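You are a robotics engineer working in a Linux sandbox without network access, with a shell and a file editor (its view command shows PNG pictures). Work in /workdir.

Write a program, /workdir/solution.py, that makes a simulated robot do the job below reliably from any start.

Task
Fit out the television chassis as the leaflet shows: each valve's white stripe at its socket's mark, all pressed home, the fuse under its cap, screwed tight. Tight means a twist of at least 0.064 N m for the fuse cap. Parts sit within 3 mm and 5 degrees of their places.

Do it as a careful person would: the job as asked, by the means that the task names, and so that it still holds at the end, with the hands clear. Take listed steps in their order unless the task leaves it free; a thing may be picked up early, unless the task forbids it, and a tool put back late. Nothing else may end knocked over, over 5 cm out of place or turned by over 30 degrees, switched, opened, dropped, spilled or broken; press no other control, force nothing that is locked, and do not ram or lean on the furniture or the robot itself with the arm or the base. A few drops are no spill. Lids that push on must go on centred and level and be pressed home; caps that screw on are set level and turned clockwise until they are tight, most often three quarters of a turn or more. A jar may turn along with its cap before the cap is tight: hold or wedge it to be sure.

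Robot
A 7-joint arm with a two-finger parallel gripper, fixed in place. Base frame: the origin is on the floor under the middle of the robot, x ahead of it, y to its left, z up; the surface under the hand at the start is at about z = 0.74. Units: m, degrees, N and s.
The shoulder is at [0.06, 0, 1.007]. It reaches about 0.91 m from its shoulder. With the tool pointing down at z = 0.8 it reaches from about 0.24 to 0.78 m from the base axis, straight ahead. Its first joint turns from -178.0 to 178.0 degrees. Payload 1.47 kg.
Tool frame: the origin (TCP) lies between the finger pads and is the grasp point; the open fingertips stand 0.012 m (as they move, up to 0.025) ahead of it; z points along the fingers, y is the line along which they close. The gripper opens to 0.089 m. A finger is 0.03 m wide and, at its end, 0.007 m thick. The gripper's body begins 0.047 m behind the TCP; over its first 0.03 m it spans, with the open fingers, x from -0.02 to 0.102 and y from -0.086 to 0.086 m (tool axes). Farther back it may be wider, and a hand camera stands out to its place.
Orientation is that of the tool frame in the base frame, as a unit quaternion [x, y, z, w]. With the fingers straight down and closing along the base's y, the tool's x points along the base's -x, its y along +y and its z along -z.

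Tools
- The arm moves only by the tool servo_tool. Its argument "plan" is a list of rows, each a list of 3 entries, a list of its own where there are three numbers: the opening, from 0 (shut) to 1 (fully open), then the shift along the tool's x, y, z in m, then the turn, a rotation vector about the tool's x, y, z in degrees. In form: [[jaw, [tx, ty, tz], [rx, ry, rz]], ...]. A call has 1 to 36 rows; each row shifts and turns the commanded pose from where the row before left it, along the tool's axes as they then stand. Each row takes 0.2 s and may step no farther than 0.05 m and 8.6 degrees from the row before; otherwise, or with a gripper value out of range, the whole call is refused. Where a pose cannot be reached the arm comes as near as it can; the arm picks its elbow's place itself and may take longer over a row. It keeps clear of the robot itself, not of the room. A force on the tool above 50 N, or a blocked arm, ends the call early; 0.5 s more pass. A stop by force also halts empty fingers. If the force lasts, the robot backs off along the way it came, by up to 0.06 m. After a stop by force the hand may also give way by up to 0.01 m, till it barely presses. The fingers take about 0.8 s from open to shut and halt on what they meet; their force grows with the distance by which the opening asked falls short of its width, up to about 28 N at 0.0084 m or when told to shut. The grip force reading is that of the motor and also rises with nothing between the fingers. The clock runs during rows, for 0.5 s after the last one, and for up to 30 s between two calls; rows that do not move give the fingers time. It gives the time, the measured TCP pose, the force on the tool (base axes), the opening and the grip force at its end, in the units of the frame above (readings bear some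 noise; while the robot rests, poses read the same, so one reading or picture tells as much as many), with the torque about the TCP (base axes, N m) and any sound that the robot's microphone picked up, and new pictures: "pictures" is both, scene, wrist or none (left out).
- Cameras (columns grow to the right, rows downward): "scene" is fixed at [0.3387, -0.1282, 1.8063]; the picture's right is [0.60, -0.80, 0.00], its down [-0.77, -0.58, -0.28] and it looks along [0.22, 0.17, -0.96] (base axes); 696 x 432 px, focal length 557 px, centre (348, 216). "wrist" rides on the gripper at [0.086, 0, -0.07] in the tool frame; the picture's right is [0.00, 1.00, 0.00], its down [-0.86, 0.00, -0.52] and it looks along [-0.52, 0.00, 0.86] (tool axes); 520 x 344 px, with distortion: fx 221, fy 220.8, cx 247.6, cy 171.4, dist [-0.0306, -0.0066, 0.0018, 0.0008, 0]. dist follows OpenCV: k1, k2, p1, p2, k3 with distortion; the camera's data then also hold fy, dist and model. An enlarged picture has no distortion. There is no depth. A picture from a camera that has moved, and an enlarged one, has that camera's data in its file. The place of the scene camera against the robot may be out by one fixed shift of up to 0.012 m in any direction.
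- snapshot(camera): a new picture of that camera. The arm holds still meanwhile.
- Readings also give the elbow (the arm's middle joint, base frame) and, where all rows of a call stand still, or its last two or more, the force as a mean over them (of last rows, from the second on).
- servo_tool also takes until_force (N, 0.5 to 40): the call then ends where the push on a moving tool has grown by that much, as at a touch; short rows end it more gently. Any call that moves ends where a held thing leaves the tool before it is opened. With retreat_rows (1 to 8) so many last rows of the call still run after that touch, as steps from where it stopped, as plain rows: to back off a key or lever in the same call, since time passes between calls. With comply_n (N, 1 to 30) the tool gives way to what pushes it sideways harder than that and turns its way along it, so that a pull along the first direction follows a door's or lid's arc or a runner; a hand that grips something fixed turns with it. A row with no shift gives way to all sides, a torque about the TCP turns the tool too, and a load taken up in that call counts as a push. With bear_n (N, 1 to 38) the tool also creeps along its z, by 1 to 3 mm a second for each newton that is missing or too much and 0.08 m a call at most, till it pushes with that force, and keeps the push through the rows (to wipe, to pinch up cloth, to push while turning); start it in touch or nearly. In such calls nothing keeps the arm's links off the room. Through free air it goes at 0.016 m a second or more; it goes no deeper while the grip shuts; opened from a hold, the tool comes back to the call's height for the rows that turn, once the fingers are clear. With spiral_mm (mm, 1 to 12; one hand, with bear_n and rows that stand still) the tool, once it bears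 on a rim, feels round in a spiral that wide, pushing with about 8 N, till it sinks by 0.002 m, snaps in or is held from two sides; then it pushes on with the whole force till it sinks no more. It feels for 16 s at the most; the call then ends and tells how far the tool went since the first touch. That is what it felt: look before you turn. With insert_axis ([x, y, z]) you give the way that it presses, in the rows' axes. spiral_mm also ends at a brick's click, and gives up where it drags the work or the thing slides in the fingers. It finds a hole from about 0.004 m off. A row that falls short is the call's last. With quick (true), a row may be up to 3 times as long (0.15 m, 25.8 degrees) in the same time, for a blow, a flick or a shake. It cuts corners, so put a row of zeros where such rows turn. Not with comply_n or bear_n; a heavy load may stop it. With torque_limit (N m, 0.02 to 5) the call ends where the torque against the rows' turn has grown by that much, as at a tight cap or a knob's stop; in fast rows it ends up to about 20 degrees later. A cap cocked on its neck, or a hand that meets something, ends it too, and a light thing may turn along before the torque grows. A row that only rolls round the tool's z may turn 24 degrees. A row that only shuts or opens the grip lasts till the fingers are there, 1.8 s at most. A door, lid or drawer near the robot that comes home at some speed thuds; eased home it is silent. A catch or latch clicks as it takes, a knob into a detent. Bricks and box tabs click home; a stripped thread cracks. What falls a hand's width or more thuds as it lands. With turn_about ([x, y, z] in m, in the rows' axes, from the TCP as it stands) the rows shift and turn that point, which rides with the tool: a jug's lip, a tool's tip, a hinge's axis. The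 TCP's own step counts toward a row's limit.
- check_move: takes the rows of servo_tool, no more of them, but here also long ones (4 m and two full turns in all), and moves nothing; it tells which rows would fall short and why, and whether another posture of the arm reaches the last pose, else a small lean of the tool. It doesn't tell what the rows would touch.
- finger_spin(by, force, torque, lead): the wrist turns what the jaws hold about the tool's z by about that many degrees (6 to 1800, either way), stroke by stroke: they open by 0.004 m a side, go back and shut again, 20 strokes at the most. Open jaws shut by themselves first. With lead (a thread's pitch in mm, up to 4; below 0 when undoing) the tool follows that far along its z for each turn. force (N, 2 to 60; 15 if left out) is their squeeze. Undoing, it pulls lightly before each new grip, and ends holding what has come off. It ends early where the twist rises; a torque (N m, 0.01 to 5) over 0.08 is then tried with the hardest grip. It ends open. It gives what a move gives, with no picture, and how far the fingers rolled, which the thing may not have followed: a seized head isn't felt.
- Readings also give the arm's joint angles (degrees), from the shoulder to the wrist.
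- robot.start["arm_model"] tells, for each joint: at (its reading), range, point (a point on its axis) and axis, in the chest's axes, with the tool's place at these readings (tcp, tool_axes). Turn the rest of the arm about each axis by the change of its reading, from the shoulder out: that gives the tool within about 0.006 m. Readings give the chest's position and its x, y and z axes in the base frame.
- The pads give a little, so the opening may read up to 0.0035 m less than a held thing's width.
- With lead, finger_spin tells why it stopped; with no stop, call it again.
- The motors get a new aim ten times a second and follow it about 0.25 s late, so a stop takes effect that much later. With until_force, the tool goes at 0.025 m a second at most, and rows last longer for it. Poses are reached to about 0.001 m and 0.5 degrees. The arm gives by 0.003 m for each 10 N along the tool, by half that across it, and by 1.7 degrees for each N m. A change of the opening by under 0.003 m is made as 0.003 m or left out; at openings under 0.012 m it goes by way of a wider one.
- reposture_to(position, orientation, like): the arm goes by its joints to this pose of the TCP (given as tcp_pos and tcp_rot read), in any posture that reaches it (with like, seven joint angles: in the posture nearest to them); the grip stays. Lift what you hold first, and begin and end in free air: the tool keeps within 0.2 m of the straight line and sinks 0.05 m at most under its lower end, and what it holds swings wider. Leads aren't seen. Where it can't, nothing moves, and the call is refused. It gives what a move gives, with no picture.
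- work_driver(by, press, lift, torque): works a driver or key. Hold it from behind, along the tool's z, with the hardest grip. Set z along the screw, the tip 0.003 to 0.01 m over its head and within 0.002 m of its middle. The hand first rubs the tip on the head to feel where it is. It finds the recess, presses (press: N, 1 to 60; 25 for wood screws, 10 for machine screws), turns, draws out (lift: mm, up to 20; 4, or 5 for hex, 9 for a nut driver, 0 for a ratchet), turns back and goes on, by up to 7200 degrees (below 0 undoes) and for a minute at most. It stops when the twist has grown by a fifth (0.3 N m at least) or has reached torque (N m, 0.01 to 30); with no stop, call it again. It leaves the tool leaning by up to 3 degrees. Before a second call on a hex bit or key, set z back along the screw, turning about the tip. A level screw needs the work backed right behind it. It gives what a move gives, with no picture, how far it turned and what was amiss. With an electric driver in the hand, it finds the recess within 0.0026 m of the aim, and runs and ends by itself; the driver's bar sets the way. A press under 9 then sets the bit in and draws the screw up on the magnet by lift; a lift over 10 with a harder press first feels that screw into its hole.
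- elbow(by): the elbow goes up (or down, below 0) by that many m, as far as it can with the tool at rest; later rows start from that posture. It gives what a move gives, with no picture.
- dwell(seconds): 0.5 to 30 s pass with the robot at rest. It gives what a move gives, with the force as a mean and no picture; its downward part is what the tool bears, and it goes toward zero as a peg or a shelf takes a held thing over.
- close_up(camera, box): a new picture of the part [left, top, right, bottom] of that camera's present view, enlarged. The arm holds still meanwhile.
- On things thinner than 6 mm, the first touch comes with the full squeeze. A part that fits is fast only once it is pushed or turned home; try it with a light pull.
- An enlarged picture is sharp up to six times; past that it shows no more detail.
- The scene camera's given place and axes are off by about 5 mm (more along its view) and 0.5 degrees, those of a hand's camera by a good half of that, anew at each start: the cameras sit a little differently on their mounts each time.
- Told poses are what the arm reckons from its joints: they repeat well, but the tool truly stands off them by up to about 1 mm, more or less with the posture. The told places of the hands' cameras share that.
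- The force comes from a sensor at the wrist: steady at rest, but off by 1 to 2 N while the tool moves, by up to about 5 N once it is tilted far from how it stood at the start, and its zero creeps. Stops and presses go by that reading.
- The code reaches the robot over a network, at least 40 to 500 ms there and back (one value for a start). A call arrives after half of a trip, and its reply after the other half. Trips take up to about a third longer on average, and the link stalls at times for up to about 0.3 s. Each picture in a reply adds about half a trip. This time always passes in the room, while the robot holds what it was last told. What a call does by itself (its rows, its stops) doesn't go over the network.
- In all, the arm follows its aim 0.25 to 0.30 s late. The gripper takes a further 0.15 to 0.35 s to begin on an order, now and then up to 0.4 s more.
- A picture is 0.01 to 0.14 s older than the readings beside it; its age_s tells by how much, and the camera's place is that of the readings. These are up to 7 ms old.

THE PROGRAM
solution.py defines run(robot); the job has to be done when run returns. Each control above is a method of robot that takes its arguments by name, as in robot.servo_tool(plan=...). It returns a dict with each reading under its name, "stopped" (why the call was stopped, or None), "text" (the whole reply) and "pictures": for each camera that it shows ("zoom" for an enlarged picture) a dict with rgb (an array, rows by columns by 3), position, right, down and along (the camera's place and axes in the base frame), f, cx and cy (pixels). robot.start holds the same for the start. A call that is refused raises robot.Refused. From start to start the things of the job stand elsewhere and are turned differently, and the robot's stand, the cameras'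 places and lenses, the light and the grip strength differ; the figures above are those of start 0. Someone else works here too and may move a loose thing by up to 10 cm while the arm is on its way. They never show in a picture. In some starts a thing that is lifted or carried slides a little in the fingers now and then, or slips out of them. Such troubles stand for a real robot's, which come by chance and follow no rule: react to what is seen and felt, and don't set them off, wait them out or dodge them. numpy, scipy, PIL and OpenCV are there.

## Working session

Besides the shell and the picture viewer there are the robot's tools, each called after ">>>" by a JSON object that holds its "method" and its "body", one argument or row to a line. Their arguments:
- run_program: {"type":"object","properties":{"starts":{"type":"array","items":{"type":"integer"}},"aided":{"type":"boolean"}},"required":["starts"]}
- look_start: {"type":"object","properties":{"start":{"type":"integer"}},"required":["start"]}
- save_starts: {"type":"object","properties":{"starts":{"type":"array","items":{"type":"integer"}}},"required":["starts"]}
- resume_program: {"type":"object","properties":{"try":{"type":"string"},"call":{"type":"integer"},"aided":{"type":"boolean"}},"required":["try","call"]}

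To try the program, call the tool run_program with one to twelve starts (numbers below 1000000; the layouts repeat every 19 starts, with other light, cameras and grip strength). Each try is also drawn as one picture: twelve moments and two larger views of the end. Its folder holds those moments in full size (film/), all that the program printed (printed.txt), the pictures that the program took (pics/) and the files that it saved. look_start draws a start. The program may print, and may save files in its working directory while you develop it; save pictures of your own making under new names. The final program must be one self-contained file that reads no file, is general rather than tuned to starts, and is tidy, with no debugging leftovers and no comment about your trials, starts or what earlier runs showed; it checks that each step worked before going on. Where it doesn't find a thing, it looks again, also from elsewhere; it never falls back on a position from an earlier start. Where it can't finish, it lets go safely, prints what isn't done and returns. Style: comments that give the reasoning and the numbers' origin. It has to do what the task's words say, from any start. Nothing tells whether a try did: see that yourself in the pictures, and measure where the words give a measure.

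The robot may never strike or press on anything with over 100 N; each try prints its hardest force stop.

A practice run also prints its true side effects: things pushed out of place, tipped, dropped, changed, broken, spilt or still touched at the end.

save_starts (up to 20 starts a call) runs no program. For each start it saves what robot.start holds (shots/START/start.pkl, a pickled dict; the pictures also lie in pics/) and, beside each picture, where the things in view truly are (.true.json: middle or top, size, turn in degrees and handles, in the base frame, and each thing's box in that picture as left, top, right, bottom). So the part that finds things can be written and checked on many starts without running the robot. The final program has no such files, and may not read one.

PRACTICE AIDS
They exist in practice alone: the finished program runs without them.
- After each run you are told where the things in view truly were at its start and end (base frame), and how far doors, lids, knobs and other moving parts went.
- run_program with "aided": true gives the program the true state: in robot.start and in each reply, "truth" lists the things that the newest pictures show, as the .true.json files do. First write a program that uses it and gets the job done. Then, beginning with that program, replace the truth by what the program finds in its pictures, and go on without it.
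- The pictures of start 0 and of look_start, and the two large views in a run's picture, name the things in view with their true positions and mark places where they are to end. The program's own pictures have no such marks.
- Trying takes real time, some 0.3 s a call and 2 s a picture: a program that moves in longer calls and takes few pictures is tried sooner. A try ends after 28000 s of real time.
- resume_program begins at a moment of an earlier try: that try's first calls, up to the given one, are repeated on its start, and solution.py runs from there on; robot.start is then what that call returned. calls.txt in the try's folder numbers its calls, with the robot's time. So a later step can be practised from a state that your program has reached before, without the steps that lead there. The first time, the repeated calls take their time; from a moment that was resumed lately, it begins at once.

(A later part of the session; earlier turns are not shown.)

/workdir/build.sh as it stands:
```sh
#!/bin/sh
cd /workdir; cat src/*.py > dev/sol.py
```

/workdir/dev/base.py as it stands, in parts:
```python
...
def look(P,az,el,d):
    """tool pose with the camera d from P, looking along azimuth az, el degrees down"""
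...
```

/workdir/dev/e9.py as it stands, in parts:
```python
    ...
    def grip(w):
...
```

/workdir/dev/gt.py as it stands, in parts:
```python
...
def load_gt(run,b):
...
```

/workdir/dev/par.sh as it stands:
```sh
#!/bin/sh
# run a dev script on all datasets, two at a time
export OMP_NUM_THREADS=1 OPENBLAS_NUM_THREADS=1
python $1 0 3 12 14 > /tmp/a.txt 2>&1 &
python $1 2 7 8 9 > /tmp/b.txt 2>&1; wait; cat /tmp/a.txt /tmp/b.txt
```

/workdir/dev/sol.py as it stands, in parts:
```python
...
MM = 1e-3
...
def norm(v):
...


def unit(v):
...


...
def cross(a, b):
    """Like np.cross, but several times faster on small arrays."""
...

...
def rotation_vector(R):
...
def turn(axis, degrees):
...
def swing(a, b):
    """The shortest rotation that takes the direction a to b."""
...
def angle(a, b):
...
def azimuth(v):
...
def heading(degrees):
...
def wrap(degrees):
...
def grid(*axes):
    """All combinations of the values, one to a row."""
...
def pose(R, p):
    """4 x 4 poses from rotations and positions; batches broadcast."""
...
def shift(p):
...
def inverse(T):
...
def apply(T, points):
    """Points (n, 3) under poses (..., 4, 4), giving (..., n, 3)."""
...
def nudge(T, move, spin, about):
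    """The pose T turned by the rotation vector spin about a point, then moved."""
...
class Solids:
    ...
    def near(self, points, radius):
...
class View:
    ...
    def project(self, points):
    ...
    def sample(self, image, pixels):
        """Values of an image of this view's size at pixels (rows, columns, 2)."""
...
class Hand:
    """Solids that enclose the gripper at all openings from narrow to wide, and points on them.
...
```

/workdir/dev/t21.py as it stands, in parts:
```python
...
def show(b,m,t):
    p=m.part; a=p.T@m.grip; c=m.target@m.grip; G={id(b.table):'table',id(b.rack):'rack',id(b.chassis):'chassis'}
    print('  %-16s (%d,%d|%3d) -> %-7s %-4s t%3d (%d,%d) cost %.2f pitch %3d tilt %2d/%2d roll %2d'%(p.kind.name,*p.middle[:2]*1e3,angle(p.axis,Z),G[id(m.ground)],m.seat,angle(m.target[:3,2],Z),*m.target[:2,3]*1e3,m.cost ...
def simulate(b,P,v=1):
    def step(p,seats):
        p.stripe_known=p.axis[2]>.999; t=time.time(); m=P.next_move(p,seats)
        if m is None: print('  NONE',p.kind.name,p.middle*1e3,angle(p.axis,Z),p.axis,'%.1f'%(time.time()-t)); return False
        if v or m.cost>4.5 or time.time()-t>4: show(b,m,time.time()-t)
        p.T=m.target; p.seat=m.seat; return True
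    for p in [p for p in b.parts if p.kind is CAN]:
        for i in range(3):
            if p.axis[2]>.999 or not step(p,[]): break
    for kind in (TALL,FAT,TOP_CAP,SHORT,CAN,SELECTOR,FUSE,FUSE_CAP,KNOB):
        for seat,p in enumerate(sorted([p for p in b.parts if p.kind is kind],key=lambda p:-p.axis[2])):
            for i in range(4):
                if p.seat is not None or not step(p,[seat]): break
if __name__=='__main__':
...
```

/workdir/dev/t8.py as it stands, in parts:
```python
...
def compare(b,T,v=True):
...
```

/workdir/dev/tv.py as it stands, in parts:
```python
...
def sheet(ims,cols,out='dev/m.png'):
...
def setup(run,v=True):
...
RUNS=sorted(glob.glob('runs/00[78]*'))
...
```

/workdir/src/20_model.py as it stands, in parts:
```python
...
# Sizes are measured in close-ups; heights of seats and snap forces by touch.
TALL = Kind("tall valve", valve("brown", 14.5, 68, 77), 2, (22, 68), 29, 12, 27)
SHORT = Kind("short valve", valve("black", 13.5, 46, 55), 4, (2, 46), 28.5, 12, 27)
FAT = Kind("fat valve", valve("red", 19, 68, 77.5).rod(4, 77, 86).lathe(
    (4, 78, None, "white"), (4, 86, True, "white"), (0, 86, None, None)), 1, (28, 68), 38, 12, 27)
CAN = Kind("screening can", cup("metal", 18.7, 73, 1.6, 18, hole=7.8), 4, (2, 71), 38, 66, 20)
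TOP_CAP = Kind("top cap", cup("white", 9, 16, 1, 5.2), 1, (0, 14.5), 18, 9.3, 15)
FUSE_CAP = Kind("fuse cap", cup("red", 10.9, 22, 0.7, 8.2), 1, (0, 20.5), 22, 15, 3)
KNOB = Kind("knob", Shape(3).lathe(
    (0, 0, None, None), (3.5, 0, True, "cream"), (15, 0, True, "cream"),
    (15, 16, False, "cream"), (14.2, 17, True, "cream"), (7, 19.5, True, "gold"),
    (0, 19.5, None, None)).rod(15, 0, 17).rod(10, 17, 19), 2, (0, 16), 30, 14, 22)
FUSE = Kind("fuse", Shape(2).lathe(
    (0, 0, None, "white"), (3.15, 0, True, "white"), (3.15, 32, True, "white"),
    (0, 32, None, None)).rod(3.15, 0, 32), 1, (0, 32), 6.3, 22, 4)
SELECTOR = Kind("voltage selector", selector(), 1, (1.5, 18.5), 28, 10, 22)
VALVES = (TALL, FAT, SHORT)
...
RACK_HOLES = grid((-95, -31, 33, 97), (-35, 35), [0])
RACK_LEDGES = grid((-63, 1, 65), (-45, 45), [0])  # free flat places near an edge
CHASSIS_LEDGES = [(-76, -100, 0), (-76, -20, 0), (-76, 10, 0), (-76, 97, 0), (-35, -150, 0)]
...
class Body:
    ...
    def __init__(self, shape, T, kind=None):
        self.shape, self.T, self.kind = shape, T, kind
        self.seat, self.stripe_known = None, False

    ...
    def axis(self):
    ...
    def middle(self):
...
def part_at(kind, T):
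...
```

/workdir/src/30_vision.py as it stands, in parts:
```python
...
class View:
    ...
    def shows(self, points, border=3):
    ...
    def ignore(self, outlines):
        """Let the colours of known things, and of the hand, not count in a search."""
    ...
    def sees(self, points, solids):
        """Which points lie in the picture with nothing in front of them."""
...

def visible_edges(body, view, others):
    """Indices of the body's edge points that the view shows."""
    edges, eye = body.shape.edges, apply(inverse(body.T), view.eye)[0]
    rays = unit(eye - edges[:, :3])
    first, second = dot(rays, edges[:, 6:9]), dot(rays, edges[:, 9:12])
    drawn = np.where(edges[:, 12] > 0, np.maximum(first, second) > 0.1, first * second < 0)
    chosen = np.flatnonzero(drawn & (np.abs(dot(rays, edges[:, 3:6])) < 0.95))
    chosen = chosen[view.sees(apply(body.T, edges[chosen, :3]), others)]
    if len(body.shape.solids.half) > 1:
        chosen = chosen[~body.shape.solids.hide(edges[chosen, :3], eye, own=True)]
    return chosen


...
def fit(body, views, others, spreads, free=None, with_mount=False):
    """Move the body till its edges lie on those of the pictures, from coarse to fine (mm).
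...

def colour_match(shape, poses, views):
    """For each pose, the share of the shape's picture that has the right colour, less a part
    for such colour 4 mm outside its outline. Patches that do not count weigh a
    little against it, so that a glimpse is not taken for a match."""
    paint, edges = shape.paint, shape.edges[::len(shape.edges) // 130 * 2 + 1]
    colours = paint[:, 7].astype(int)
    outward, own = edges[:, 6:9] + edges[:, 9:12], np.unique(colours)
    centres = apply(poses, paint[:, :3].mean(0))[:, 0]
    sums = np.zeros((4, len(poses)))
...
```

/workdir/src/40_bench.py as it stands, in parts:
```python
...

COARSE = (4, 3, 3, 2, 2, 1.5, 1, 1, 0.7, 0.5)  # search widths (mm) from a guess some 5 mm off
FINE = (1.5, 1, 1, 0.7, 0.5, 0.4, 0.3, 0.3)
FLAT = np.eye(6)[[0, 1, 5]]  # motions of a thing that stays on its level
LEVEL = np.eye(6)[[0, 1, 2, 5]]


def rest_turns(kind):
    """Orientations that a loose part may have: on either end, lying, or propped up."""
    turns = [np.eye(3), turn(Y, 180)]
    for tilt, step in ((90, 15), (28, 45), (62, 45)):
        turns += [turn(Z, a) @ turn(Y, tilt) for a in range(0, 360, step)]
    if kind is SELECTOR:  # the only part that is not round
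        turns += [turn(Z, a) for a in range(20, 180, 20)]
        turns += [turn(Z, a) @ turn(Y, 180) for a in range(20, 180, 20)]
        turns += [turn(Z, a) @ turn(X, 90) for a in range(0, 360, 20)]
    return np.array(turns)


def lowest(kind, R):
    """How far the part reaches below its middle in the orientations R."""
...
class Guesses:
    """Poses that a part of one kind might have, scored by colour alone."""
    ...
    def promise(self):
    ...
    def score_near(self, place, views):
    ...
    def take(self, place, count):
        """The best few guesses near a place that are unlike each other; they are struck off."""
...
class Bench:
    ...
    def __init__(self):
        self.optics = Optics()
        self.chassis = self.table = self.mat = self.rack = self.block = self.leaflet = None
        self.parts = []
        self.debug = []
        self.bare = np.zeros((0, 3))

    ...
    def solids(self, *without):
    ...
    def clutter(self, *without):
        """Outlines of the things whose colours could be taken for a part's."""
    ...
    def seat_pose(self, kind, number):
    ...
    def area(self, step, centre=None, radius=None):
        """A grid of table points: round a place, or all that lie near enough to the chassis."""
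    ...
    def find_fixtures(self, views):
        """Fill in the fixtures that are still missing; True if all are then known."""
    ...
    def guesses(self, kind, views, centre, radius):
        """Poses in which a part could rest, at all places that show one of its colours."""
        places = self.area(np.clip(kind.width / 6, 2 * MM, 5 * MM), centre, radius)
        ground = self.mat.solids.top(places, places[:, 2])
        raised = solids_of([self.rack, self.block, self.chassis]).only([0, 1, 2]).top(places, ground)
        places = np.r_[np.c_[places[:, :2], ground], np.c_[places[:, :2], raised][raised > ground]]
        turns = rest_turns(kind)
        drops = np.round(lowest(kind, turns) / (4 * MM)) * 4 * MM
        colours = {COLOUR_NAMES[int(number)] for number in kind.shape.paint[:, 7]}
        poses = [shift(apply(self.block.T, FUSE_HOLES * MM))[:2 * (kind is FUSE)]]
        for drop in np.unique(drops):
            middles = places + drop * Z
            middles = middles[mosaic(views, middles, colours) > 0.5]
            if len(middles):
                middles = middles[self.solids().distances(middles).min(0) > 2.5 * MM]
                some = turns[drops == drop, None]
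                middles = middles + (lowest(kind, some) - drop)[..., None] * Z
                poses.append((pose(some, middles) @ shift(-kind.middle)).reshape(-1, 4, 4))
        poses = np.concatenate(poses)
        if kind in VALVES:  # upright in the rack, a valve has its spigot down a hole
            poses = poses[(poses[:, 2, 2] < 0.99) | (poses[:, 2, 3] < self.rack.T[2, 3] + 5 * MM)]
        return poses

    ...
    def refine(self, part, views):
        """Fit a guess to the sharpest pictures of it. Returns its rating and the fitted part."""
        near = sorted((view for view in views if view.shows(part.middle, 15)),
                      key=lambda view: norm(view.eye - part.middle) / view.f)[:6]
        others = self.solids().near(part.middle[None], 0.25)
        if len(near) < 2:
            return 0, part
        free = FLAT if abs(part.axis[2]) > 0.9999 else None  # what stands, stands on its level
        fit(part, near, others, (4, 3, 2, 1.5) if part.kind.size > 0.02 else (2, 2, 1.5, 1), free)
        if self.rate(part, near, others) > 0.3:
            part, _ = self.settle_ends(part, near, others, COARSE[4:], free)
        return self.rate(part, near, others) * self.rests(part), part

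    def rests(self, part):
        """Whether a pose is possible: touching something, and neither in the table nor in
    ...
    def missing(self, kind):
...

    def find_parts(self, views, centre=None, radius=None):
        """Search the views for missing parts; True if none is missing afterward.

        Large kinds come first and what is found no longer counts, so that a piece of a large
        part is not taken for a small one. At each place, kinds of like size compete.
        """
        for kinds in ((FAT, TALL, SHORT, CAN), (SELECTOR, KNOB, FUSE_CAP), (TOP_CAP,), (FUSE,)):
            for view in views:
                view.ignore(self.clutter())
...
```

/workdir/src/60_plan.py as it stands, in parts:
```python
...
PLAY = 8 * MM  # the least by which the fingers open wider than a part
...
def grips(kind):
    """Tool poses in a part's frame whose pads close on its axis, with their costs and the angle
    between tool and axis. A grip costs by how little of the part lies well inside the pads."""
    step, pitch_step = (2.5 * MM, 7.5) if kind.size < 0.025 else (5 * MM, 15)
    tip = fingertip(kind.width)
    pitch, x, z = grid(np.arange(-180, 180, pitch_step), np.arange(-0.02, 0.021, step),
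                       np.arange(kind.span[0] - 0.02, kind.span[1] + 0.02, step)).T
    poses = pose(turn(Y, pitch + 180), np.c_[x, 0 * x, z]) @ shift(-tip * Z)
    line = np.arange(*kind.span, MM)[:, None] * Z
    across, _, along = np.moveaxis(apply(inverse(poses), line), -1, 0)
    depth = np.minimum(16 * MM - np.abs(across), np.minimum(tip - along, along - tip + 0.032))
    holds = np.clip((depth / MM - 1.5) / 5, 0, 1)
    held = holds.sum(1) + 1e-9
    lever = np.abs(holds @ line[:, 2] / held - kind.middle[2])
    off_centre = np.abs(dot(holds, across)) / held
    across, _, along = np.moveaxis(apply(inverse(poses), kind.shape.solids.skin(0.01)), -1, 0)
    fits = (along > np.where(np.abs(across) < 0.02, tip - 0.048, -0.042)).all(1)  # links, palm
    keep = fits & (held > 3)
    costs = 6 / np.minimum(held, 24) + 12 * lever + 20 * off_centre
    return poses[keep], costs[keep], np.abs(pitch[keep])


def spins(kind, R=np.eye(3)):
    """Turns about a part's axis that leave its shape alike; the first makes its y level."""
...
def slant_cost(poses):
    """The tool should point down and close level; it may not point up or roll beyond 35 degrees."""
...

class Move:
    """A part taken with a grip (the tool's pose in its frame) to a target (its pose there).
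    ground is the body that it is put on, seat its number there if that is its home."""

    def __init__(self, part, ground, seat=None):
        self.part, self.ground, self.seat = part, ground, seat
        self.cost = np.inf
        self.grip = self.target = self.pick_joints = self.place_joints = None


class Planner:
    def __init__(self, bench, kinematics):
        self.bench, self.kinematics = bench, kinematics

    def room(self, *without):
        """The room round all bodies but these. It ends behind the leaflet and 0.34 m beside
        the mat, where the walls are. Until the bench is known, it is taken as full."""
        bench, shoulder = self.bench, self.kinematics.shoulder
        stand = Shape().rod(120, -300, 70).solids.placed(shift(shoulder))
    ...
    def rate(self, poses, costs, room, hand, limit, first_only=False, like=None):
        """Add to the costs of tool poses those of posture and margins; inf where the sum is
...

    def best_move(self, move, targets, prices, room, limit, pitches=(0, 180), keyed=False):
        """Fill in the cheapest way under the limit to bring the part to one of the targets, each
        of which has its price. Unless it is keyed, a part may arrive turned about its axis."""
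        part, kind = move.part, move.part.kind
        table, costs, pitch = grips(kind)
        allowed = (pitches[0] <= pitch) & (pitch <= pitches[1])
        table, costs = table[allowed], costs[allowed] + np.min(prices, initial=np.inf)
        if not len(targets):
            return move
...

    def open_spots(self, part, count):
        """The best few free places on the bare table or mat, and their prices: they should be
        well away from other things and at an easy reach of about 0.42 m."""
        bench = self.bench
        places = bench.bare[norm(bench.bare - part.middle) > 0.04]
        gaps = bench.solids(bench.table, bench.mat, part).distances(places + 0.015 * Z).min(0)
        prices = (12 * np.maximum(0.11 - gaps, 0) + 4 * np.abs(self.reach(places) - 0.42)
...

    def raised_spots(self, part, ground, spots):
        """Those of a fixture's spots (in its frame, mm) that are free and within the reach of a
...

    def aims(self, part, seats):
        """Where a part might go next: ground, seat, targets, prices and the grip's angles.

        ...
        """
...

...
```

```bash
cd /workdir; python - <<'E'
s=open('/workdir/src/60_plan.py').read()
s=s.replace('''    line = np.arange(*kind.span, MM)[:, None] * Z
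''','''    lines = (-4 * MM, 0, 4 * MM) if kind is SELECTOR else (0,)  # where the pads touch it
    line = grid(lines, [0], np.arange(*kind.span, MM))
''').replace('''np.clip((depth / MM - 1.5) / 5, 0, 1)
''','''np.clip((depth / MM - 1.5) / 5, 0, 1) / len(lines)
''')
a=s.index('class Move:'); b=s.index('class Planner:')
s=s[:a]+'''class Aim:
    """Poses that a part might be put in, each with its price, on the body ground. seat is the
    number of its seat if that is its home; pitches limit the angle between tool and axis."""

    def __init__(self, ground, targets, prices, pitches=(0, 180), seat=None):
        self.ground, self.pitches, self.seat = ground, pitches, seat
        self.targets = np.reshape(targets, (-1, 4, 4))
        self.prices = prices + np.zeros(len(self.targets))


class Move:
    """A part taken with a grip (the tool's pose in its frame) to one of an aim's targets."""

    def __init__(self, part, aim):
        self.part, self.aim, self.cost = part, aim, np.inf
        self.keyed = aim.seat is not None and part.kind in VALVES  # else it may arrive spun
        self.grip = self.target = self.pick_joints = self.place_joints = None


def cheapest(moves):
    return min(moves, key=lambda move: move.cost)


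'''+s[b:]
a=s.index('    def best_move'); b=s.index('    def open_spots')
s=s[:a]+'''    def best_move(self, part, aim, room, limit=np.inf, grip=None):
        """The cheapest move under the limit for this aim; its cost is inf if there is none.
        With grip, the part is in the hand already."""
        move, kind = Move(part, aim), part.kind
        if not len(aim.targets):
            return move
        table, costs, pitch = grips(kind)
        allowed = (aim.pitches[0] <= pitch) & (pitch <= aim.pitches[1])
        table, costs = table[allowed], costs[allowed] + aim.prices.min()
        turned = spins(kind, part.T[:3, :3])[:, None] @ table
        slants = slant_cost(part.T @ turned)
        if grip is not None:
            table, turned, slants = grip[None], grip[None, None], np.zeros((1, 1))
            costs = aim.prices.min(keepdims=True)
        arriving = turned if move.keyed else spins(kind)[:, None] @ table
        bounds = costs + slants.min(0) + slant_cost(aim.targets[0] @ arriving).min(0)
        order = np.argsort(bounds)[:np.isfinite(bounds).sum()]
        hand = Hand(kind.width, kind.width + PLAY)
        for some in np.array_split(order, len(order) // 60 + 1):
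            limit = min(limit, move.cost)
            if not len(some) or bounds[some[0]] >= limit:
                break
            pick_joints, picks = np.zeros((1, 1, 7)), costs[some] + slants[:, some]
            if grip is None:
                pick_joints, picks = self.rate(part.T @ turned[:, some], picks, room, hand, limit)
            some, pick_joints, picks = (array[..., np.isfinite(picks.min(0)), :] if array.ndim == 3
                                        else array[..., np.isfinite(picks.min(0))]
                                        for array in (some, pick_joints, picks))
            places = aim.targets[:, None, None] @ arriving[:, some]
            so_far = (picks if move.keyed else picks.min(0)) + slant_cost(places)
            so_far += (aim.prices - aim.prices.min())[:, None, None]
            place_joints, totals = self.rate(places, so_far, room, hand, limit, first_only=True)
            if totals.min(initial=np.inf) < limit:
                k, s, j = np.unravel_index(totals.argmin(), totals.shape)
                spin = s if move.keyed else picks[:, j].argmin()
                move.cost, move.grip = totals.min(), turned[spin, some[j]]
                move.target = places[k, s, j] @ inverse(move.grip)
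                move.pick_joints, move.place_joints = pick_joints[spin, j], place_joints[k, s, j]
        return move

'''+s[b:]
a=s.index('    def aims')
s=s[:a]+'''    def flat_spots(self, part):
        """For each body that a part may be set down on: the body, its spots and their prices.
        On a ledge, a small part can be held with the tool lower down than on the table."""
        bench = self.bench
        ledges = (bench.rack, RACK_LEDGES), (bench.chassis, CHASSIS_LEDGES)
        return [(bench.table, *self.open_spots(part, 8))] + [
            (ground, *self.raised_spots(part, ground, spots))
            for ground, spots in ledges if part.kind.size < 0.025]

    def home_aims(self, part, seat):
        """Home, best in a grip from straight above; only small parts may be held far aslant."""
        home, steepest = self.bench.seat_pose(part.kind, seat), 16 if part.kind.size > 0.025 else 93
        return [Aim(self.bench.chassis, home, 0, (0, 1), seat),
                Aim(self.bench.chassis, home, 1, (2, steepest), seat)]

    def standing_aims(self, part):
        """Upright, from where a grip from above can take it home. Valves stand in the rack."""
        spots = self.flat_spots(part) if part.kind in (CAN, TOP_CAP, FUSE_CAP, KNOB) else []
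        if part.kind in VALVES:
            spots = [(self.bench.rack, *self.raised_spots(part, self.bench.rack, RACK_HOLES))]
        price = 4 if part.axis[2] > 0.999 else 1  # what stands already gains little
        return [Aim(ground, shift(places), prices + price, (0, 93))
                for ground, places, prices in spots if len(places)]

    def lying_aims(self, part):
        turns = turn(Z, np.arange(0, 360, 30.0))[:, None] @ turn(Y, 90)
        lift = lowest(part.kind, turns[0, 0]) * Z
        return [Aim(ground, pose(turns, places[:4] + lift) @ shift(-part.kind.middle),
                    np.tile(prices[:4], len(turns)))
                for ground, places, prices in self.flat_spots(part) if len(places)]

    def detour(self, part, rest, goal, room, limit):
        """The first of two moves, which lays the part down so that the second can reach the goal;
        it bears the cost of both. The second is planned backward. Mostly one of the two is the
        hard one, so each in turn chooses where the part is to lie."""
        there = part_at(part.kind, goal.targets[goal.prices.argmin()])
        price, moves = goal.prices.min() + 0.5, []
        onward = self.best_move(there, Aim(None, rest.targets, rest.prices + price, goal.pitches),
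                                room, limit - 1)
        if onward.cost < np.inf:
            moves += [self.best_move(part, Aim(rest.ground, onward.target, onward.cost), room, limit)]
        first = self.best_move(part, rest, room, limit - 2)
        if first.cost < np.inf:
            first.cost = self.best_move(there, Aim(None, first.target, first.cost + price,
                                                   goal.pitches), room, limit).cost
        return cheapest(moves + [first])

    def next_move(self, part, seat=None, without=()):
        """The best next move for a part on its way to that seat, or, with no seat, to a place
        where it is handy. A valve goes home only from standing, with its stripe measured."""
        room, kind = self.room(part, *without), part.kind
        standing = self.standing_aims(part)
        ready = seat is not None and (kind not in VALVES or part.axis[2] > 0.999)
        best = Move(part, Aim(None, [], 0))
        for aim in (self.home_aims(part, seat) if ready else []) + standing:
            best = cheapest([best, self.best_move(part, aim, room, best.cost)])
        if best.cost > 4.5:
            goals = standing[:1] if kind.size > 0.025 else self.home_aims(part, seat or 0)[1:]
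            for rest, goal in itertools.product(self.lying_aims(part), goals):
                best = cheapest([best, self.detour(part, rest, goal, room, best.cost)])
        return best
'''
open('/workdir/src/60_plan.py','w').write(s)
s=open('/workdir/src/20_model.py').read()
s=s.replace('2, (22, 68), 29','2, (2, 68), 29')
open('/workdir/src/20_model.py','w').write(s)
s=open('/workdir/dev/t21.py').read()
s=s.replace("m.ground","m.aim.ground").replace("m.seat","m.aim.seat").replace("if m is None","if m.cost==np.inf").replace("step(p,[])","step(p,None)").replace("step(p,[seat])","step(p,seat)")
open('/workdir/dev/t21.py','w').write(s)
E
./build.sh; dev/par.sh dev/t21.py
```

```text
runs/007_start0 339 [1205, 722, 1017, 1216, 5433, 6634, 5676, 8411, 6140]
Traceback (most recent call last):
  File "/workdir/dev/t21.py", line 28, in <module>
    b=world(run); P=Planner(b,kin(run.split('start')[1])); print(run,len(b.bare),[len(grips(k)[0]) for k in KINDS]); simulate(b,P,'v' in sys.argv)
                                                                                                                     ~~~~~~~~^^^^^^^^^^^^^^^^^^^^^
  File "/workdir/dev/t21.py", line 21, in simulate
    if p.axis[2]>.999 or not step(p,None): break
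                             ~~~~^^^^^^^^
  File "/workdir/dev/t21.py", line 15, in step
    p.stripe_known=p.axis[2]>.999; t=time.time(); m=P.next_move(p,seats)
                                                    ~~~~~~~~~~~^^^^^^^^^
  File "/workdir/dev/sol.py", line 1530, in next_move
    best = cheapest([best, self.detour(part, rest, goal, room, best.cost)])
                           ~~~~~~~~~~~^^^^^^^^^^^^^^^^^^^^^^^^^^^^^^^^^^^
  File "/workdir/dev/sol.py", line 1511, in detour
    moves += [self.best_move(part, Aim(rest.ground, onward.target, onward.cost), room, limit)]
              ~~~~~~~~~~~~~~^^^^^^^^^^^^^^^^^^^^^^^^^^^^^^^^^^^^^^^^^^^^^^^^^^^^^^^^^^^^^^^^^
  File "/workdir/dev/sol.py", line 1439, in best_move
    place_joints, totals = self.rate(places, so_far, room, hand, limit, first_only=True)
                           ~~~~~~~~~^^^^^^^^^^^^^^^^^^^^^^^^^^^^^^^^^^^^^^^^^^^^^^^^^^^^
  File "/workdir/dev/sol.py", line 1402, in rate
    some = some[costs[some] < (min(limit, totals.min()) if first_only else limit)]
                                          ~~~~~~~~~~^^
ValueError: zero-size array to reduction operation minimum which has no identity
runs/008_start2 377 [1205, 722, 1017, 1216, 5433, 6634, 5676, 8411, 6140]
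Traceback (most recent call last):
  File "/workdir/dev/t21.py", line 28, in <module>
    b=world(run); P=Planner(b,kin(run.split('start')[1])); print(run,len(b.bare),[len(grips(k)[0]) for k in KINDS]); simulate(b,P,'v' in sys.argv)
                                                                                                                     ~~~~~~~~^^^^^^^^^^^^^^^^^^^^^
  File "/workdir/dev/t21.py", line 21, in simulate
    if p.axis[2]>.999 or not step(p,None): break
                             ~~~~^^^^^^^^
  File "/workdir/dev/t21.py", line 15, in step
    p.stripe_known=p.axis[2]>.999; t=time.time(); m=P.next_move(p,seats)
                                                    ~~~~~~~~~~~^^^^^^^^^
  File "/workdir/dev/sol.py", line 1526, in next_move
    best = cheapest([best, self.best_move(part, aim, room, best.cost)])
                           ~~~~~~~~~~~~~~^^^^^^^^^^^^^^^^^^^^^^^^^^^^
  File "/workdir/dev/sol.py", line 1439, in best_move
    place_joints, totals = self.rate(places, so_far, room, hand, limit, first_only=True)
                           ~~~~~~~~~^^^^^^^^^^^^^^^^^^^^^^^^^^^^^^^^^^^^^^^^^^^^^^^^^^^^
  File "/workdir/dev/sol.py", line 1402, in rate
    some = some[costs[some] < (min(limit, totals.min()) if first_only else limit)]
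                                          ~~~~~~~~~~^^
ValueError: zero-size array to reduction operation minimum which has no identity
```

```bash
cd /workdir; python - <<'E'
s=open('/workdir/src/60_plan.py').read()
s=s.replace('''            some, pick_joints, picks = (array[..., np.isfinite(picks.min(0)), :] if array.ndim == 3
                                        else array[..., np.isfinite(picks.min(0))]
                                        for array in (some, pick_joints, picks))
''','''            good = np.isfinite(picks.min(0))
            if not good.any():
                continue
            some, pick_joints, picks = some[good], pick_joints[:, good], picks[:, good]
''').replace("totals.min(initial=np.inf)","totals.min()")
open('/workdir/src/60_plan.py','w').write(s)
E
./build.sh; dev/par.sh dev/t21.py
```

```text
runs/007_start0 339 [1205, 722, 1017, 1216, 5433, 6634, 5676, 8411, 6140]
  screening can    (638,-215| 91) -> table   None t 89 (478,-380) cost 5.43 pitch  90 tilt 15/ 0 roll 14 [ 96 -20  40  -6] [112   0  39 -12] 1.0s
  fat valve        (668,468| 92) -> table   None t 89 (338,116) cost 5.76 pitch  89 tilt 15/ 0 roll 14 [ 39 -12  58 -52] [157   0  25 -33] 1.2s
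  top cap          (741,-185| 85) -> chassis 0    t  0 (632,85) cost 4.70 pitch  89 tilt  4/89 roll  0 [56  0 58 -6] [ 53 -69 118 128] 1.3s
  NONE voltage selector [ 724.55 -303.91  751.62] 88.51629200914932 [ 1.   -0.04  0.03] 1.6
runs/007_start3 293 [1205, 722, 1017, 1216, 5433, 6634, 5676, 8411, 6140]
  NONE fat valve [747.06 405.34 760.02] 88.12099527965256 [0.04 1.   0.03] 0.5
  NONE top cap [ 762.45 -193.94  749.03] 180.0 [ 0. -0. -1.] 17.7
  short valve      (473,465| 83) -> rack    None t  0 (495,310) cost 5.05 pitch  75 tilt 16/75 roll 14 [105 -19  25 163] [ 77 -56  98 144] 0.7s
  short valve      (527,435| 88) -> rack    None t  0 (495,380) cost 5.53 pitch  89 tilt 15/89 roll 14 [ 52 -10  77  54] [ 70 -72 105 140] 0.8s
  voltage selector (725,-277| 89) -> table   None t 89 (386,-266) cost 8.53 pitch  82 tilt  6/ 7 roll  0 [ 55   4  57 -31] [ 134    9   36 -139] 2.0s
  voltage selector (386,-271| 89) -> chassis 0    t  0 (500,135) cost 5.60 pitch  15 tilt 74/14 roll  0 [  66   32  115 -156] [ 145  -15   17 -148] 1.3s
runs/008_start12 337 [1205, 722, 1017, 1216, 5433, 6634, 5676, 8411, 6140]
  screening can    (845,-295| 90) -> table   None t 89 (326,279) cost 7.84 pitch  89 tilt 30/ 0 roll 29 [42 10 34 73] [146   0  27  16] 1.4s
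  voltage selector (461,-149| 90) -> chassis 0    t  0 (501,134) cost 5.77 pitch  22 tilt 67/22 roll  0 [ 145   96   65 -167] [ 148  -39    8 -127] 1.6s
runs/008_start14 374 [1205, 722, 1017, 1216, 5433, 6634, 5676, 8411, 6140]
  NONE fat valve [852.82 377.54 758.32] 90.62338246083299 [-0.23  0.97 -0.01] 0.5
  short valve      (560,382| 88) -> table   None t 89 (388,147) cost 7.57 pitch  89 tilt 30/ 0 roll 29 [ 44 -19  91  53] [151   0  25  -5] 1.3s
  short valve      (598,410| 89) -> rack    None t  0 (546,330) cost 4.56 pitch  89 tilt  0/89 roll  0 [61  0 60 48] [ 48 -70 113 132] 0.3s
  voltage selector (620,-246| 85) -> table   None t 89 (407,-226) cost 8.09 pitch  90 tilt  4/ 0 roll  0 [87  3 53 35] [ 139    0   28 -124] 2.4s
  voltage selector (407,-231| 89) -> chassis 0    t  0 (551,85) cost 5.66 pitch  15 tilt 74/14 roll  0 [  75   34  110 -156] [ 138   -8   18 -162] 1.5s
  fuse             (737,-309|  0) -> chassis 0    t  0 (562,160) cost 4.64 pitch   7 tilt  7/ 7 roll  0 [42  0 63 -6] [121   0  34   3] 2.3s
runs/008_start2 377 [1205, 722, 1017, 1216, 5433, 6634, 5676, 8411, 6140]
  screening can    (602,-317| 90) -> table   None t 90 (354,-240) cost 5.29 pitch  89 tilt 15/ 0 roll 14 [100 -20  36 -23] [145   0  27 -65] 1.4s
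  NONE fat valve [756.88 229.04 758.63] 90.09002536017688 [-0.15 -0.99 -0.  ] 0.5
  short valve      (573,331| 89) -> rack    None t  0 (687,279) cost 5.45 pitch  89 tilt 15/89 roll 14 [ 71 -14  65  39] [ 64 -88  91 135] 1.0s
  voltage selector (564,-382| 90) -> rack    None t 89 (529,285) cost 7.73 pitch  90 tilt  1/ 0 roll  1 [82  0 53 69] [109   0  41  92] 1.7s
  voltage selector (527,289| 89) -> chassis 0    t  0 (500,34) cost 5.21 pitch   7 tilt 82/ 7 roll  0 [ 72 -62 102 143] [122   0  50   3] 1.2s
runs/008_start7 372 [1205, 722, 1017, 1216, 5433, 6634, 5676, 8411, 6140]
  fat valve        (676,433| 88) -> table   None t 89 (345,480) cost 6.62 pitch 120 tilt 34/30 roll 14 [  51  -40   56 -116] [76  0 85  0] 0.8s
  top cap          (746,-232| 86) -> rack    None t 89 (520,296) cost 8.30 pitch 104 tilt 18/14 roll  0 [ 73  16  38 -44] [122  -2  18   4] 5.1s
  top cap          (527,300| 89) -> chassis 0    t  0 (632,85) cost 4.71 pitch  89 tilt  0/89 roll  0 [104   0  44   2] [ 53 -69 118 128] 1.9s
  voltage selector (580,-257| 88) -> table   None t 89 (356,-296) cost 8.07 pitch  90 tilt  1/ 0 roll  0 [101  -1  44 -39] [ 138    0   28 -135] 2.1s
  voltage selector (356,-301| 89) -> chassis 0    t  0 (500,135) cost 5.59 pitch  15 tilt 74/14 roll  0 [  58   29  120 -156] [ 145  -14   17 -148] 1.4s
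runs/008_start8 345 [1205, 722, 1017, 1216, 5433, 6634, 5676, 8411, 6140]
  NONE screening can [ 628.75 -308.62  767.06] 90.4763031943941 [ 1.    0.09 -0.01] 0.8
  tall valve       (649,349| 97) -> table   None t 90 (373,346) cost 5.78 pitch  90 tilt  7/ 0 roll  0 [ 57  -6  67 125] [132   0  30 -12] 1.7s
  NONE short valve [501.94 358.92 759.  ] 77.09178025022841 [ 0.25 -0.94  0.22] 0.8
  short valve      (549,363| 89) -> rack    None t  0 (496,210) cost 4.82 pitch  89 tilt  0/89 roll  0 [87  0 48 38] [126 -90  89 167] 1.0s
  short valve      (412,151| 94) -> rack    None t  0 (496,210) cost 4.94 pitch  89 tilt  4/89 roll  0 [ 154   -5   19 -149] [126 -90  89 167] 1.2s
  NONE voltage selector [ 686.48 -409.31  747.51] 89.80316026830928 [0.27 0.96 0.  ] 1.2
runs/008_start9 384 [1205, 722, 1017, 1216, 5433, 6634, 5676, 8411, 6140]
  screening can    (657,-155| 90) -> table   None t  0 (406,227) cost 4.60 pitch  89 tilt 15/89 roll 14 [ 63  12  70 -37] [102 -56 105 158] 0.7s
  NONE tall valve [679.58 481.06 763.39] 90.43097260992896 [-1.    0.06 -0.01] 0.9
  NONE fat valve [767.63 481.44 766.62] 91.13531920326243 [-0.56  0.82 -0.02] 0.5
  NONE voltage selector [ 630.66 -212.88  756.84] 89.6097298873963 [ 0.32 -0.95  0.01] 1.6
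```

```bash
cd /workdir; cat > dev/t24.py <<'E'
from gt import *
ims=[]
for run in RUNS[:6]:
    b,V,T,cal=setup(run,False); S=V('survey'); b.find_fixtures(S); b.parts=load_gt(run,b)
    for p in [p for p in b.parts if p.kind in VALVES and p.axis[2]>.99][:3]+[p for p in b.parts if p.kind is FAT]:
        if p.axis[2]>.99: p.T=pose(turn(Z,p.truth['yaw']+90),p.T[:3,3])
        a=np.arange(0,360,1.); z=np.arange(22,-2,-.5)*MM
        P=heading(a)[None]*.0143+z[:,None,None]*Z; row=[]
        for v in V('part%d'%p.k):
            W=apply(p.T,P.reshape(-1,3)); im=v.sample(v.rgb,v.project(W).reshape(len(z),360,2))
            f=(heading(a)@p.T[:3,:3].T)@unit(v.eye-p.middle); im[:,f<0.1]=(0,0,90); row.append(im)
        ims.append(np.concatenate(row,1))
sheet(ims,1)
E
python dev/t24.py
```

```text
(no output)
```

View /workdir/dev/m.png

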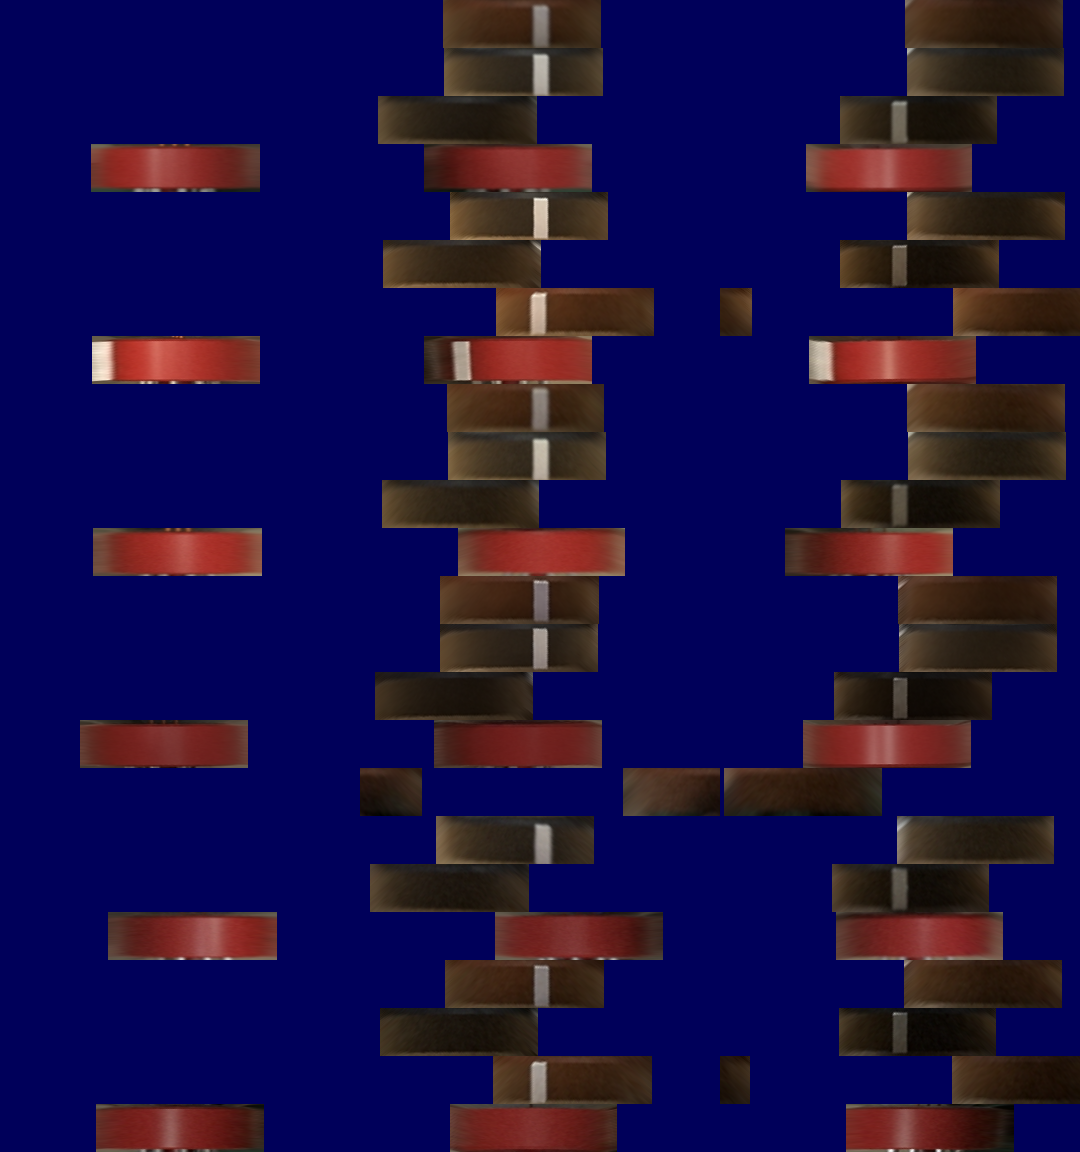

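```bash
cd /workdir; python - <<'E'
s=open('/workdir/src/30_vision.py').read()
s=s.replace('''def colour_match(''','''def find_stripe(valve_, views, others):
    """The angle by which a standing valve's stripe lies off its -x, and how far round the base
    from the camera it was seen; None if no view shows it.

    The stripe is 14 degrees wide and at least half as bright again as the base on both sides.
    A millimetre across the view makes 4 degrees, so the valve is refitted in each view alone.
    """
    normals = heading(np.arange(360.0) + 180)
    points = 14.6 * MM * normals + np.arange(5, 17, 2)[:, None, None] * MM * Z
    found = []
    for view in views:
        toward = view.eye - valve_.T[:3, 3]
        across = np.r_[unit(cross(Z, toward)), 0, 0, 0]
        T = fit(part_at(valve_.kind, valve_.T), [view], others, FINE, [across]).T
        spots = apply(T, points.reshape(-1, 3))
        seen = view.sees(spots, others).reshape(-1, 360).mean(0) > 0.6
        green = view.sample(view.rgb[..., 1], view.project(spots).reshape(-1, 360, 2))
        level = np.log(np.median(green, axis=0) + 8)
        rise = np.roll(level, -3) - np.roll(level, 3)
        aside = angle(normals @ T[:3, :3].T, toward * [1, 1, 0])
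        score = np.minimum(np.roll(rise, 7), -np.roll(rise, -7))
        score *= np.roll(seen, 10) * np.roll(seen, -10) * (aside < 62)
        if score.max() > 0.3 and angle(toward, Z) > 20:
            span = score.argmax() + np.arange(-13, 14)
            bright = level[span % 360] - max(level[span[[0, -1]] % 360])
            bright = np.clip(bright / bright.max(), 0.25, 0.75) - 0.25
            found.append((aside[score.argmax()], wrap(np.average(span, weights=bright))))
    return min(found)[::-1] if found else None


def colour_match(''')
s=s.replace('''def visible_edges(''','''COARSE = (4, 3, 3, 2, 2, 1.5, 1, 1, 0.7, 0.5)  # search widths (mm) from a guess some 5 mm off
FINE = (1.5, 1, 1, 0.7, 0.5, 0.4, 0.3, 0.3)
FLAT = np.eye(6)[[0, 1, 5]]  # motions of a thing that stays on its level
LEVEL = np.eye(6)[[0, 1, 2, 5]]
UPRIGHT = np.eye(6)[:3]


def visible_edges(''')
open('/workdir/src/30_vision.py','w').write(s)
s=open('/workdir/src/40_bench.py').read()
a=s.index('COARSE = ('); b=s.index('def rest_turns')
s=s[:a]+'''SIZE_CLASSES = (FAT, TALL, SHORT, CAN), (SELECTOR, KNOB, FUSE_CAP), (TOP_CAP,), (FUSE,)


'''+s[b:]
s=s.replace('''        places = self.area(np.clip(kind.width / 6, 2 * MM, 5 * MM), centre, radius)
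''','''        places = self.area(np.clip(kind.width / 6, 2 * MM, 5 * MM), centre, radius)
        places = places[sum(view.shows(places + 0.02 * Z, 15) for view in views) >= 2]
''')
a=s.index('    def find_parts(')
s=s[:a]+'''    def find_parts(self, views, centre=None, radius=None, hint=None):
        """Search the views for missing parts, everywhere or round a place. Returns leads: the
        fits that were not good enough, best first, which may be worth a closer look.

        Large kinds come first and what is found no longer counts, so that a piece of a large
        part is not taken for a small one. At each place, kinds of like size compete, and so
        does the hint, a part as it was last seen.
        """
        def merit(part):
            return (part.rating - 0.35) * part.kind.size ** 0.5

        leads = []
        for kinds in SIZE_CLASSES:
            for view in views:
                view.ignore(self.clutter())
            pools = [Guesses(kind, self.guesses(kind, views, centre, radius), views)
                     for kind in kinds if self.missing(kind)]
            hints = [hint] if hint and hint.kind in kinds else []
            patience = 12 if centre is None else 2
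            while pools and patience:
                lead = max(pools, key=Guesses.promise)
                if not hints and not lead.promise():
                    break
                place = hint.middle if hints else lead.middles[lead.scores.argmax()]
                tried, hints = hints + [part for pool in pools for part in pool.take(place, 3)], []
                part = max((self.refine(part, views) for part in tried), key=merit)
                if part.rating < (0.55 if part.kind is FUSE else 0.45):
                    leads.append(part)
                    patience -= 1
                    continue
                self.parts.append(part)
                for view in views:
                    view.ignore(self.clutter())
                pools = [pool for pool in pools if self.missing(pool.kind)]
                for pool in pools:
                    pool.score_near(part.middle, views)
        return sorted((part for part in leads if part.rating > 0.2), key=merit, reverse=True)

    def polish(self, part, views):
        """Fit a part finely. What leans by under 8 degrees stands flat on something."""
        others = self.solids(part).near(part.middle[None], 0.25)
        fit(part, views, others, FINE)
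        up = np.sign(part.axis[2]) * Z
        if angle(part.axis, up) < 8:
            part.T = nudge(part.T, 0, rotation_vector(swing(part.axis, up)), part.middle)
            fit(part, views, others, FINE[3:], LEVEL if part.kind is SELECTOR else UPRIGHT)

    def recognise(self, part, views):
        """Replace a part by what close views show at its place. Returns the part of its kind
        that is there, or None. Loose neighbours that the views show are refitted too."""
        if part in self.parts:
            self.parts.remove(part)
        place, known = part.middle, list(self.parts)
        self.find_parts(views, place, part.kind.size + 0.01, part)
        for other in self.parts:
            if other.seat is None and sum(view.shows(other.middle, 30) for view in views) > 1:
                self.polish(other, views)
        found = [other for other in self.parts if other not in known and other.kind is part.kind]
        return min(found, key=lambda other: norm(other.middle - place), default=None)
'''
s=s.replace('''        """Fit a guess to the sharpest pictures of it. Returns its rating and the fitted part."""''','''        """A guess, fitted to the sharpest pictures of it and rated."""''')
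s=s.replace('''            return 0, part
        free = FLAT if abs(part.axis[2]) > 0.9999 else None  # what stands, stands on its level''','''            part.rating = 0
            return part
        free = LEVEL if abs(part.axis[2]) > 0.9999 else None  # what stands, stays upright''')
s=s.replace('''        return self.rate(part, near, others) * self.rests(part), part''','''        part.rating = self.rate(part, near, others) * self.rests(part)
        return part''')
s=s.replace("        self.debug = []\n","")
open('/workdir/src/40_bench.py','w').write(s)
s=open('/workdir/src/20_model.py').read()
s=s.replace("self.seat, self.stripe_known = None, False","self.seat, self.rating = None, 0")
open('/workdir/src/20_model.py','w').write(s)
E
./build.sh; cat > dev/t25.py <<'E'
from gt import *
from t8 import compare
for run in ([r for r in RUNS if r.split('start')[1] in sys.argv[1:]] or RUNS):
    b,V,T,cal=setup(run,False); S=V('survey'); b.find_fixtures(S); G=load_gt(run,b); t=time.time()
    leads=b.find_parts(S); print(run,'%.1f'%(time.time()-t),'leads',[(p.kind.name,(p.middle[:2]*1e3).astype(int).tolist(),round(p.rating,2)) for p in leads if b.missing(p.kind)][:8]); compare(b,T); t=time.time(); R=[];ST=[]
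    for g in G:
        c=[p for p in b.parts+leads if norm(p.middle-g.middle)<.02]
        if not c and g.kind is FUSE: c=[part_at(FUSE,shift(g.T[:3,3]+[.001,.001,0]))]
        if not c: print('   no lead',g.kind.name); continue
        vs=V('part%d'%g.k); p=b.recognise(c[0],vs)
        if p is None: print('   not recognised',g.kind.name,c[0].kind.name); continue
        e=norm(p.middle-g.middle)*1e3; a=angle(p.axis,g.axis); R.append(p.rating)
        if e>1 or a>4 or p.rating<.65: print('   ',g.kind.name,g.middle*1e3,'t',g.truth['tilt'],'e %.1f a %.0f r %.2f'%(e,a,p.rating))
        if p.kind in VALVES and g.truth['tilt']==0:
            s=find_stripe(p,vs,b.solids(p)); ST.append(s and (round(wrap(azimuth(p.T[:3,0])+s[0]-g.truth['yaw']-90),1),int(s[1])))
    print('  %.1f'%(time.time()-t),len(b.parts),len(G),'stripes',str(ST).replace('np.float64',''))
E
dev/par.sh dev/t25.py
```

```text
runs/007_start0 17.4 leads [('fuse', [686, -259], np.float64(0.45)), ('fuse', [389, 431], np.float64(0.29)), ('fuse', [613, -1], np.float64(0.29)), ('fuse', [615, -67], np.float64(0.28)), ('fuse', [682, 430], np.float64(0.27)), ('fuse', [619, 92], np.float64(0.26)), ('fuse', [623, -56], np.float64(0.24))]
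    off valve top cap [-1.51  0.37  0.36] dt 7 t86 r0.71
    MISS cartridge fuse [0.687, -0.26, 0.764] t0
    fat valve [668.41 468.85 761.44] t 93 e 0.1 a 0 r 0.64
    tall valve [574.65 257.91 790.56] t 25 e 0.0 a 0 r 0.57
    fuse [ 686.68 -260.36  763.97] t 0 e 0.2 a 1 r 0.59
  5.0 17 17 stripes [((0.5), 18), ((0.5), 17), ((-0.7), 19)]
runs/007_start3 20.6 leads [('fuse', [752, 361], np.float64(0.43)), ('fuse', [484, 492], np.float64(0.28))]
    off tall valve [-0.96  1.23 11.57] dt 0 t0 r0.51
    off valve top cap [-0.2   0.78  0.65] dt -85 t180 r0.49
    MISS cartridge fuse [0.687, -0.26, 0.764] t0
    FALSE fuse cap [ 521.39 -278.61  759.21] r0.65 t3
    fat valve [747.06 405.34 760.02] t 90 e 0.0 a 0 r 0.60
    fuse [ 686.66 -259.64  763.75] t 0 e 0.1 a 180 r 0.60
  5.7 17 16 stripes [((0.2), 13), ((-0.4), 17), ((-0.6), 35)]
runs/008_start12 21.6 leads [('fuse', [616, -68], np.float64(0.27)), ('fuse', [616, 83], np.float64(0.26))]
    off tall valve [0.02 1.48 3.99] dt 0 t0 r0.53
    off short valve [0.84 1.28 4.73] dt 0 t0 r0.48
    off tall valve [ 1.26 -0.32  8.  ] dt 0 t0 r0.49
    off valve top cap [-0.14  0.62  2.74] dt 92 t0 r0.50
    MISS cartridge fuse [0.687, -0.26, 0.764] t0
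    short valve [624.73 309.83 783.43] t 0 e 0.2 a 0 r 0.62
    screening can [ 697.41 -137.34  784.27] t 0 e 0.1 a 0 r 0.64
    top cap [ 723.36 -210.54  755.95] t 0 e 1.6 a 175 r 0.70
    fuse [ 687.53 -260.29  763.65] t 0 e 0.1 a 1 r 0.56
  5.4 17 17 stripes [((0.1), 14), ((0.3), 13), ((-0.5), 20), ((-0.9), 33)]
runs/008_start14 16.6 leads [('fuse', [736, -309], np.float64(0.45)), ('fuse', [683, -141], np.float64(0.3)), ('fuse', [665, -49], np.float64(0.27)), ('fuse', [665, -117], np.float64(0.26)), ('fuse', [669, 42], np.float64(0.26)), ('fuse', [872, 342], np.float64(0.24)), ('fuse', [572, 421], np.float64(0.24)), ('fuse', [532, 388], np.float64(0.23))]
    off tall valve [ 0.13  0.22 10.96] dt 0 t0 r0.53
    off valve top cap [-0.44  0.43 -0.23] dt 89 t0 r0.54
    MISS cartridge fuse [0.737, -0.31, 0.764] t0
    FALSE fuse cap [ 512.15 -282.12  758.88] r0.67 t2
    top cap [ 744.29 -222.69  755.71] t 0 e 1.2 a 174 r 0.76
    voltage selector [ 620.77 -246.8   755.87] t 90 e 0.6 a 7 r 0.77
    fuse [ 737.35 -309.77  763.97] t 0 e 0.2 a 1 r 0.61
  5.4 17 16 stripes [((0.4), 21), ((0.5), 23), ((-0.3), 10), ((-1.0), 26)]
runs/008_start2 17.2 leads [('fuse', [754, 215], np.float64(0.33)), ('fuse', [756, 220], np.float64(0.32)), ('fuse', [757, 214], np.float64(0.29)), ('fuse', [761, 188], np.float64(0.29)), ('fuse', [445, 398], np.float64(0.29)), ('fuse', [753, 192], np.float64(0.27)), ('fuse', [618, -8], np.float64(0.25)), ('fuse', [542, -165], np.float64(0.24))]
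    MISS fat valve [0.757, 0.229, 0.758] t90
    off tall valve [-0.85 -0.31 10.57] dt 0 t0 r0.48
    off valve top cap [-1.45 -0.05  1.32] dt 88 t0 r0.51
    MISS cartridge fuse [0.687, -0.36, 0.764] t0
    off voltage selector [-1.79  0.43  0.61] dt -23 t90 r0.52
    FALSE fuse cap [ 508.96 -354.41  759.93] r0.62 t1
    tall valve [625.31 327.28 793.22] t 0 e 0.1 a 0 r 0.64
   not recognised fat valve short valve
    short valve [623.52 209.31 784.09] t 0 e 0.1 a 1 r 0.61
    top cap [ 707.85 -307.38  756.41] t 0 e 1.5 a 174 r 0.72
    fuse [ 685.77 -360.55  764.38] t 0 e 0.2 a 1 r 0.56
  4.9 17 16 stripes [None, ((0.5), 25), ((-0.3), 10), ((-1.6), 23)]
runs/008_start7 18.6 leads [('fat valve', [678, 433], np.float64(0.43)), ('fuse', [687, -259], np.float64(0.45)), ('fuse', [700, 437], np.float64(0.35)), ('fuse', [700, 432], np.float64(0.34)), ('fuse', [700, 426], np.float64(0.3)), ('fuse', [700, 426], np.float64(0.3)), ('fuse', [699, 438], np.float64(0.3)), ('fuse', [619, 92], np.float64(0.27))]
    MISS fat valve [0.678, 0.434, 0.766] t90
    off tall valve [-0.38  0.2  10.76] dt 0 t0 r0.50
    MISS cartridge fuse [0.687, -0.26, 0.764] t0
    tall valve [623.8  380.12 793.79] t 0 e 0.0 a 0 r 0.64
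    short valve [623.82 310.23 783.38] t 0 e 0.1 a 0 r 0.63
    tall valve [559.87 310.09 794.31] t 0 e 0.2 a 0 r 0.65
    screening can [ 696.19 -182.76  767.59] t 90 e 0.9 a 177 r 0.78
    fuse [ 687.35 -259.73  763.91] t 0 e 0.1 a 180 r 0.57
  5.0 17 17 stripes [((0.3), 16), ((-0.5), 16), ((-0.8), 32)]
runs/008_start8 26.1 leads []
    off tall valve [ 0.2  -0.2  10.56] dt 0 t0 r0.48
    MISS cartridge fuse [0.687, -0.36, 0.764] t0
    screening can [ 696.82 -236.8   784.29] t 0 e 0.1 a 1 r 0.64
    top cap [ 692.02 -296.71  755.9 ] t 0 e 1.5 a 178 r 0.72
    fuse [ 686.86 -359.79  763.33] t 0 e 0.1 a 180 r 0.58
  5.6 17 17 stripes [((-0.0), 7), ((-0.9), 23)]
runs/008_start9 17.0 leads [('fuse', [736, -210], np.float64(0.43)), ('fuse', [718, 472], np.float64(0.26)), ('fuse', [665, -18], np.float64(0.25)), ('fuse', [665, 133], np.float64(0.24)), ('fuse', [716, 487], np.float64(0.23))]
    off valve top cap [-1.12  0.03 -1.69] dt 93 t0 r0.51
    MISS cartridge fuse [0.737, -0.21, 0.764] t0
    fat valve [767.63 481.44 766.62] t 90 e 0.1 a 0 r 0.63
    top cap [ 760.43 -135.16  756.92] t 0 e 1.3 a 173 r 0.75
    fuse [ 736.06 -210.57  764.16] t 0 e 0.0 a 180 r 0.60
  5.7 17 17 stripes [((0.0), 13), ((-0.2), 19), ((-0.8), 34)]
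```

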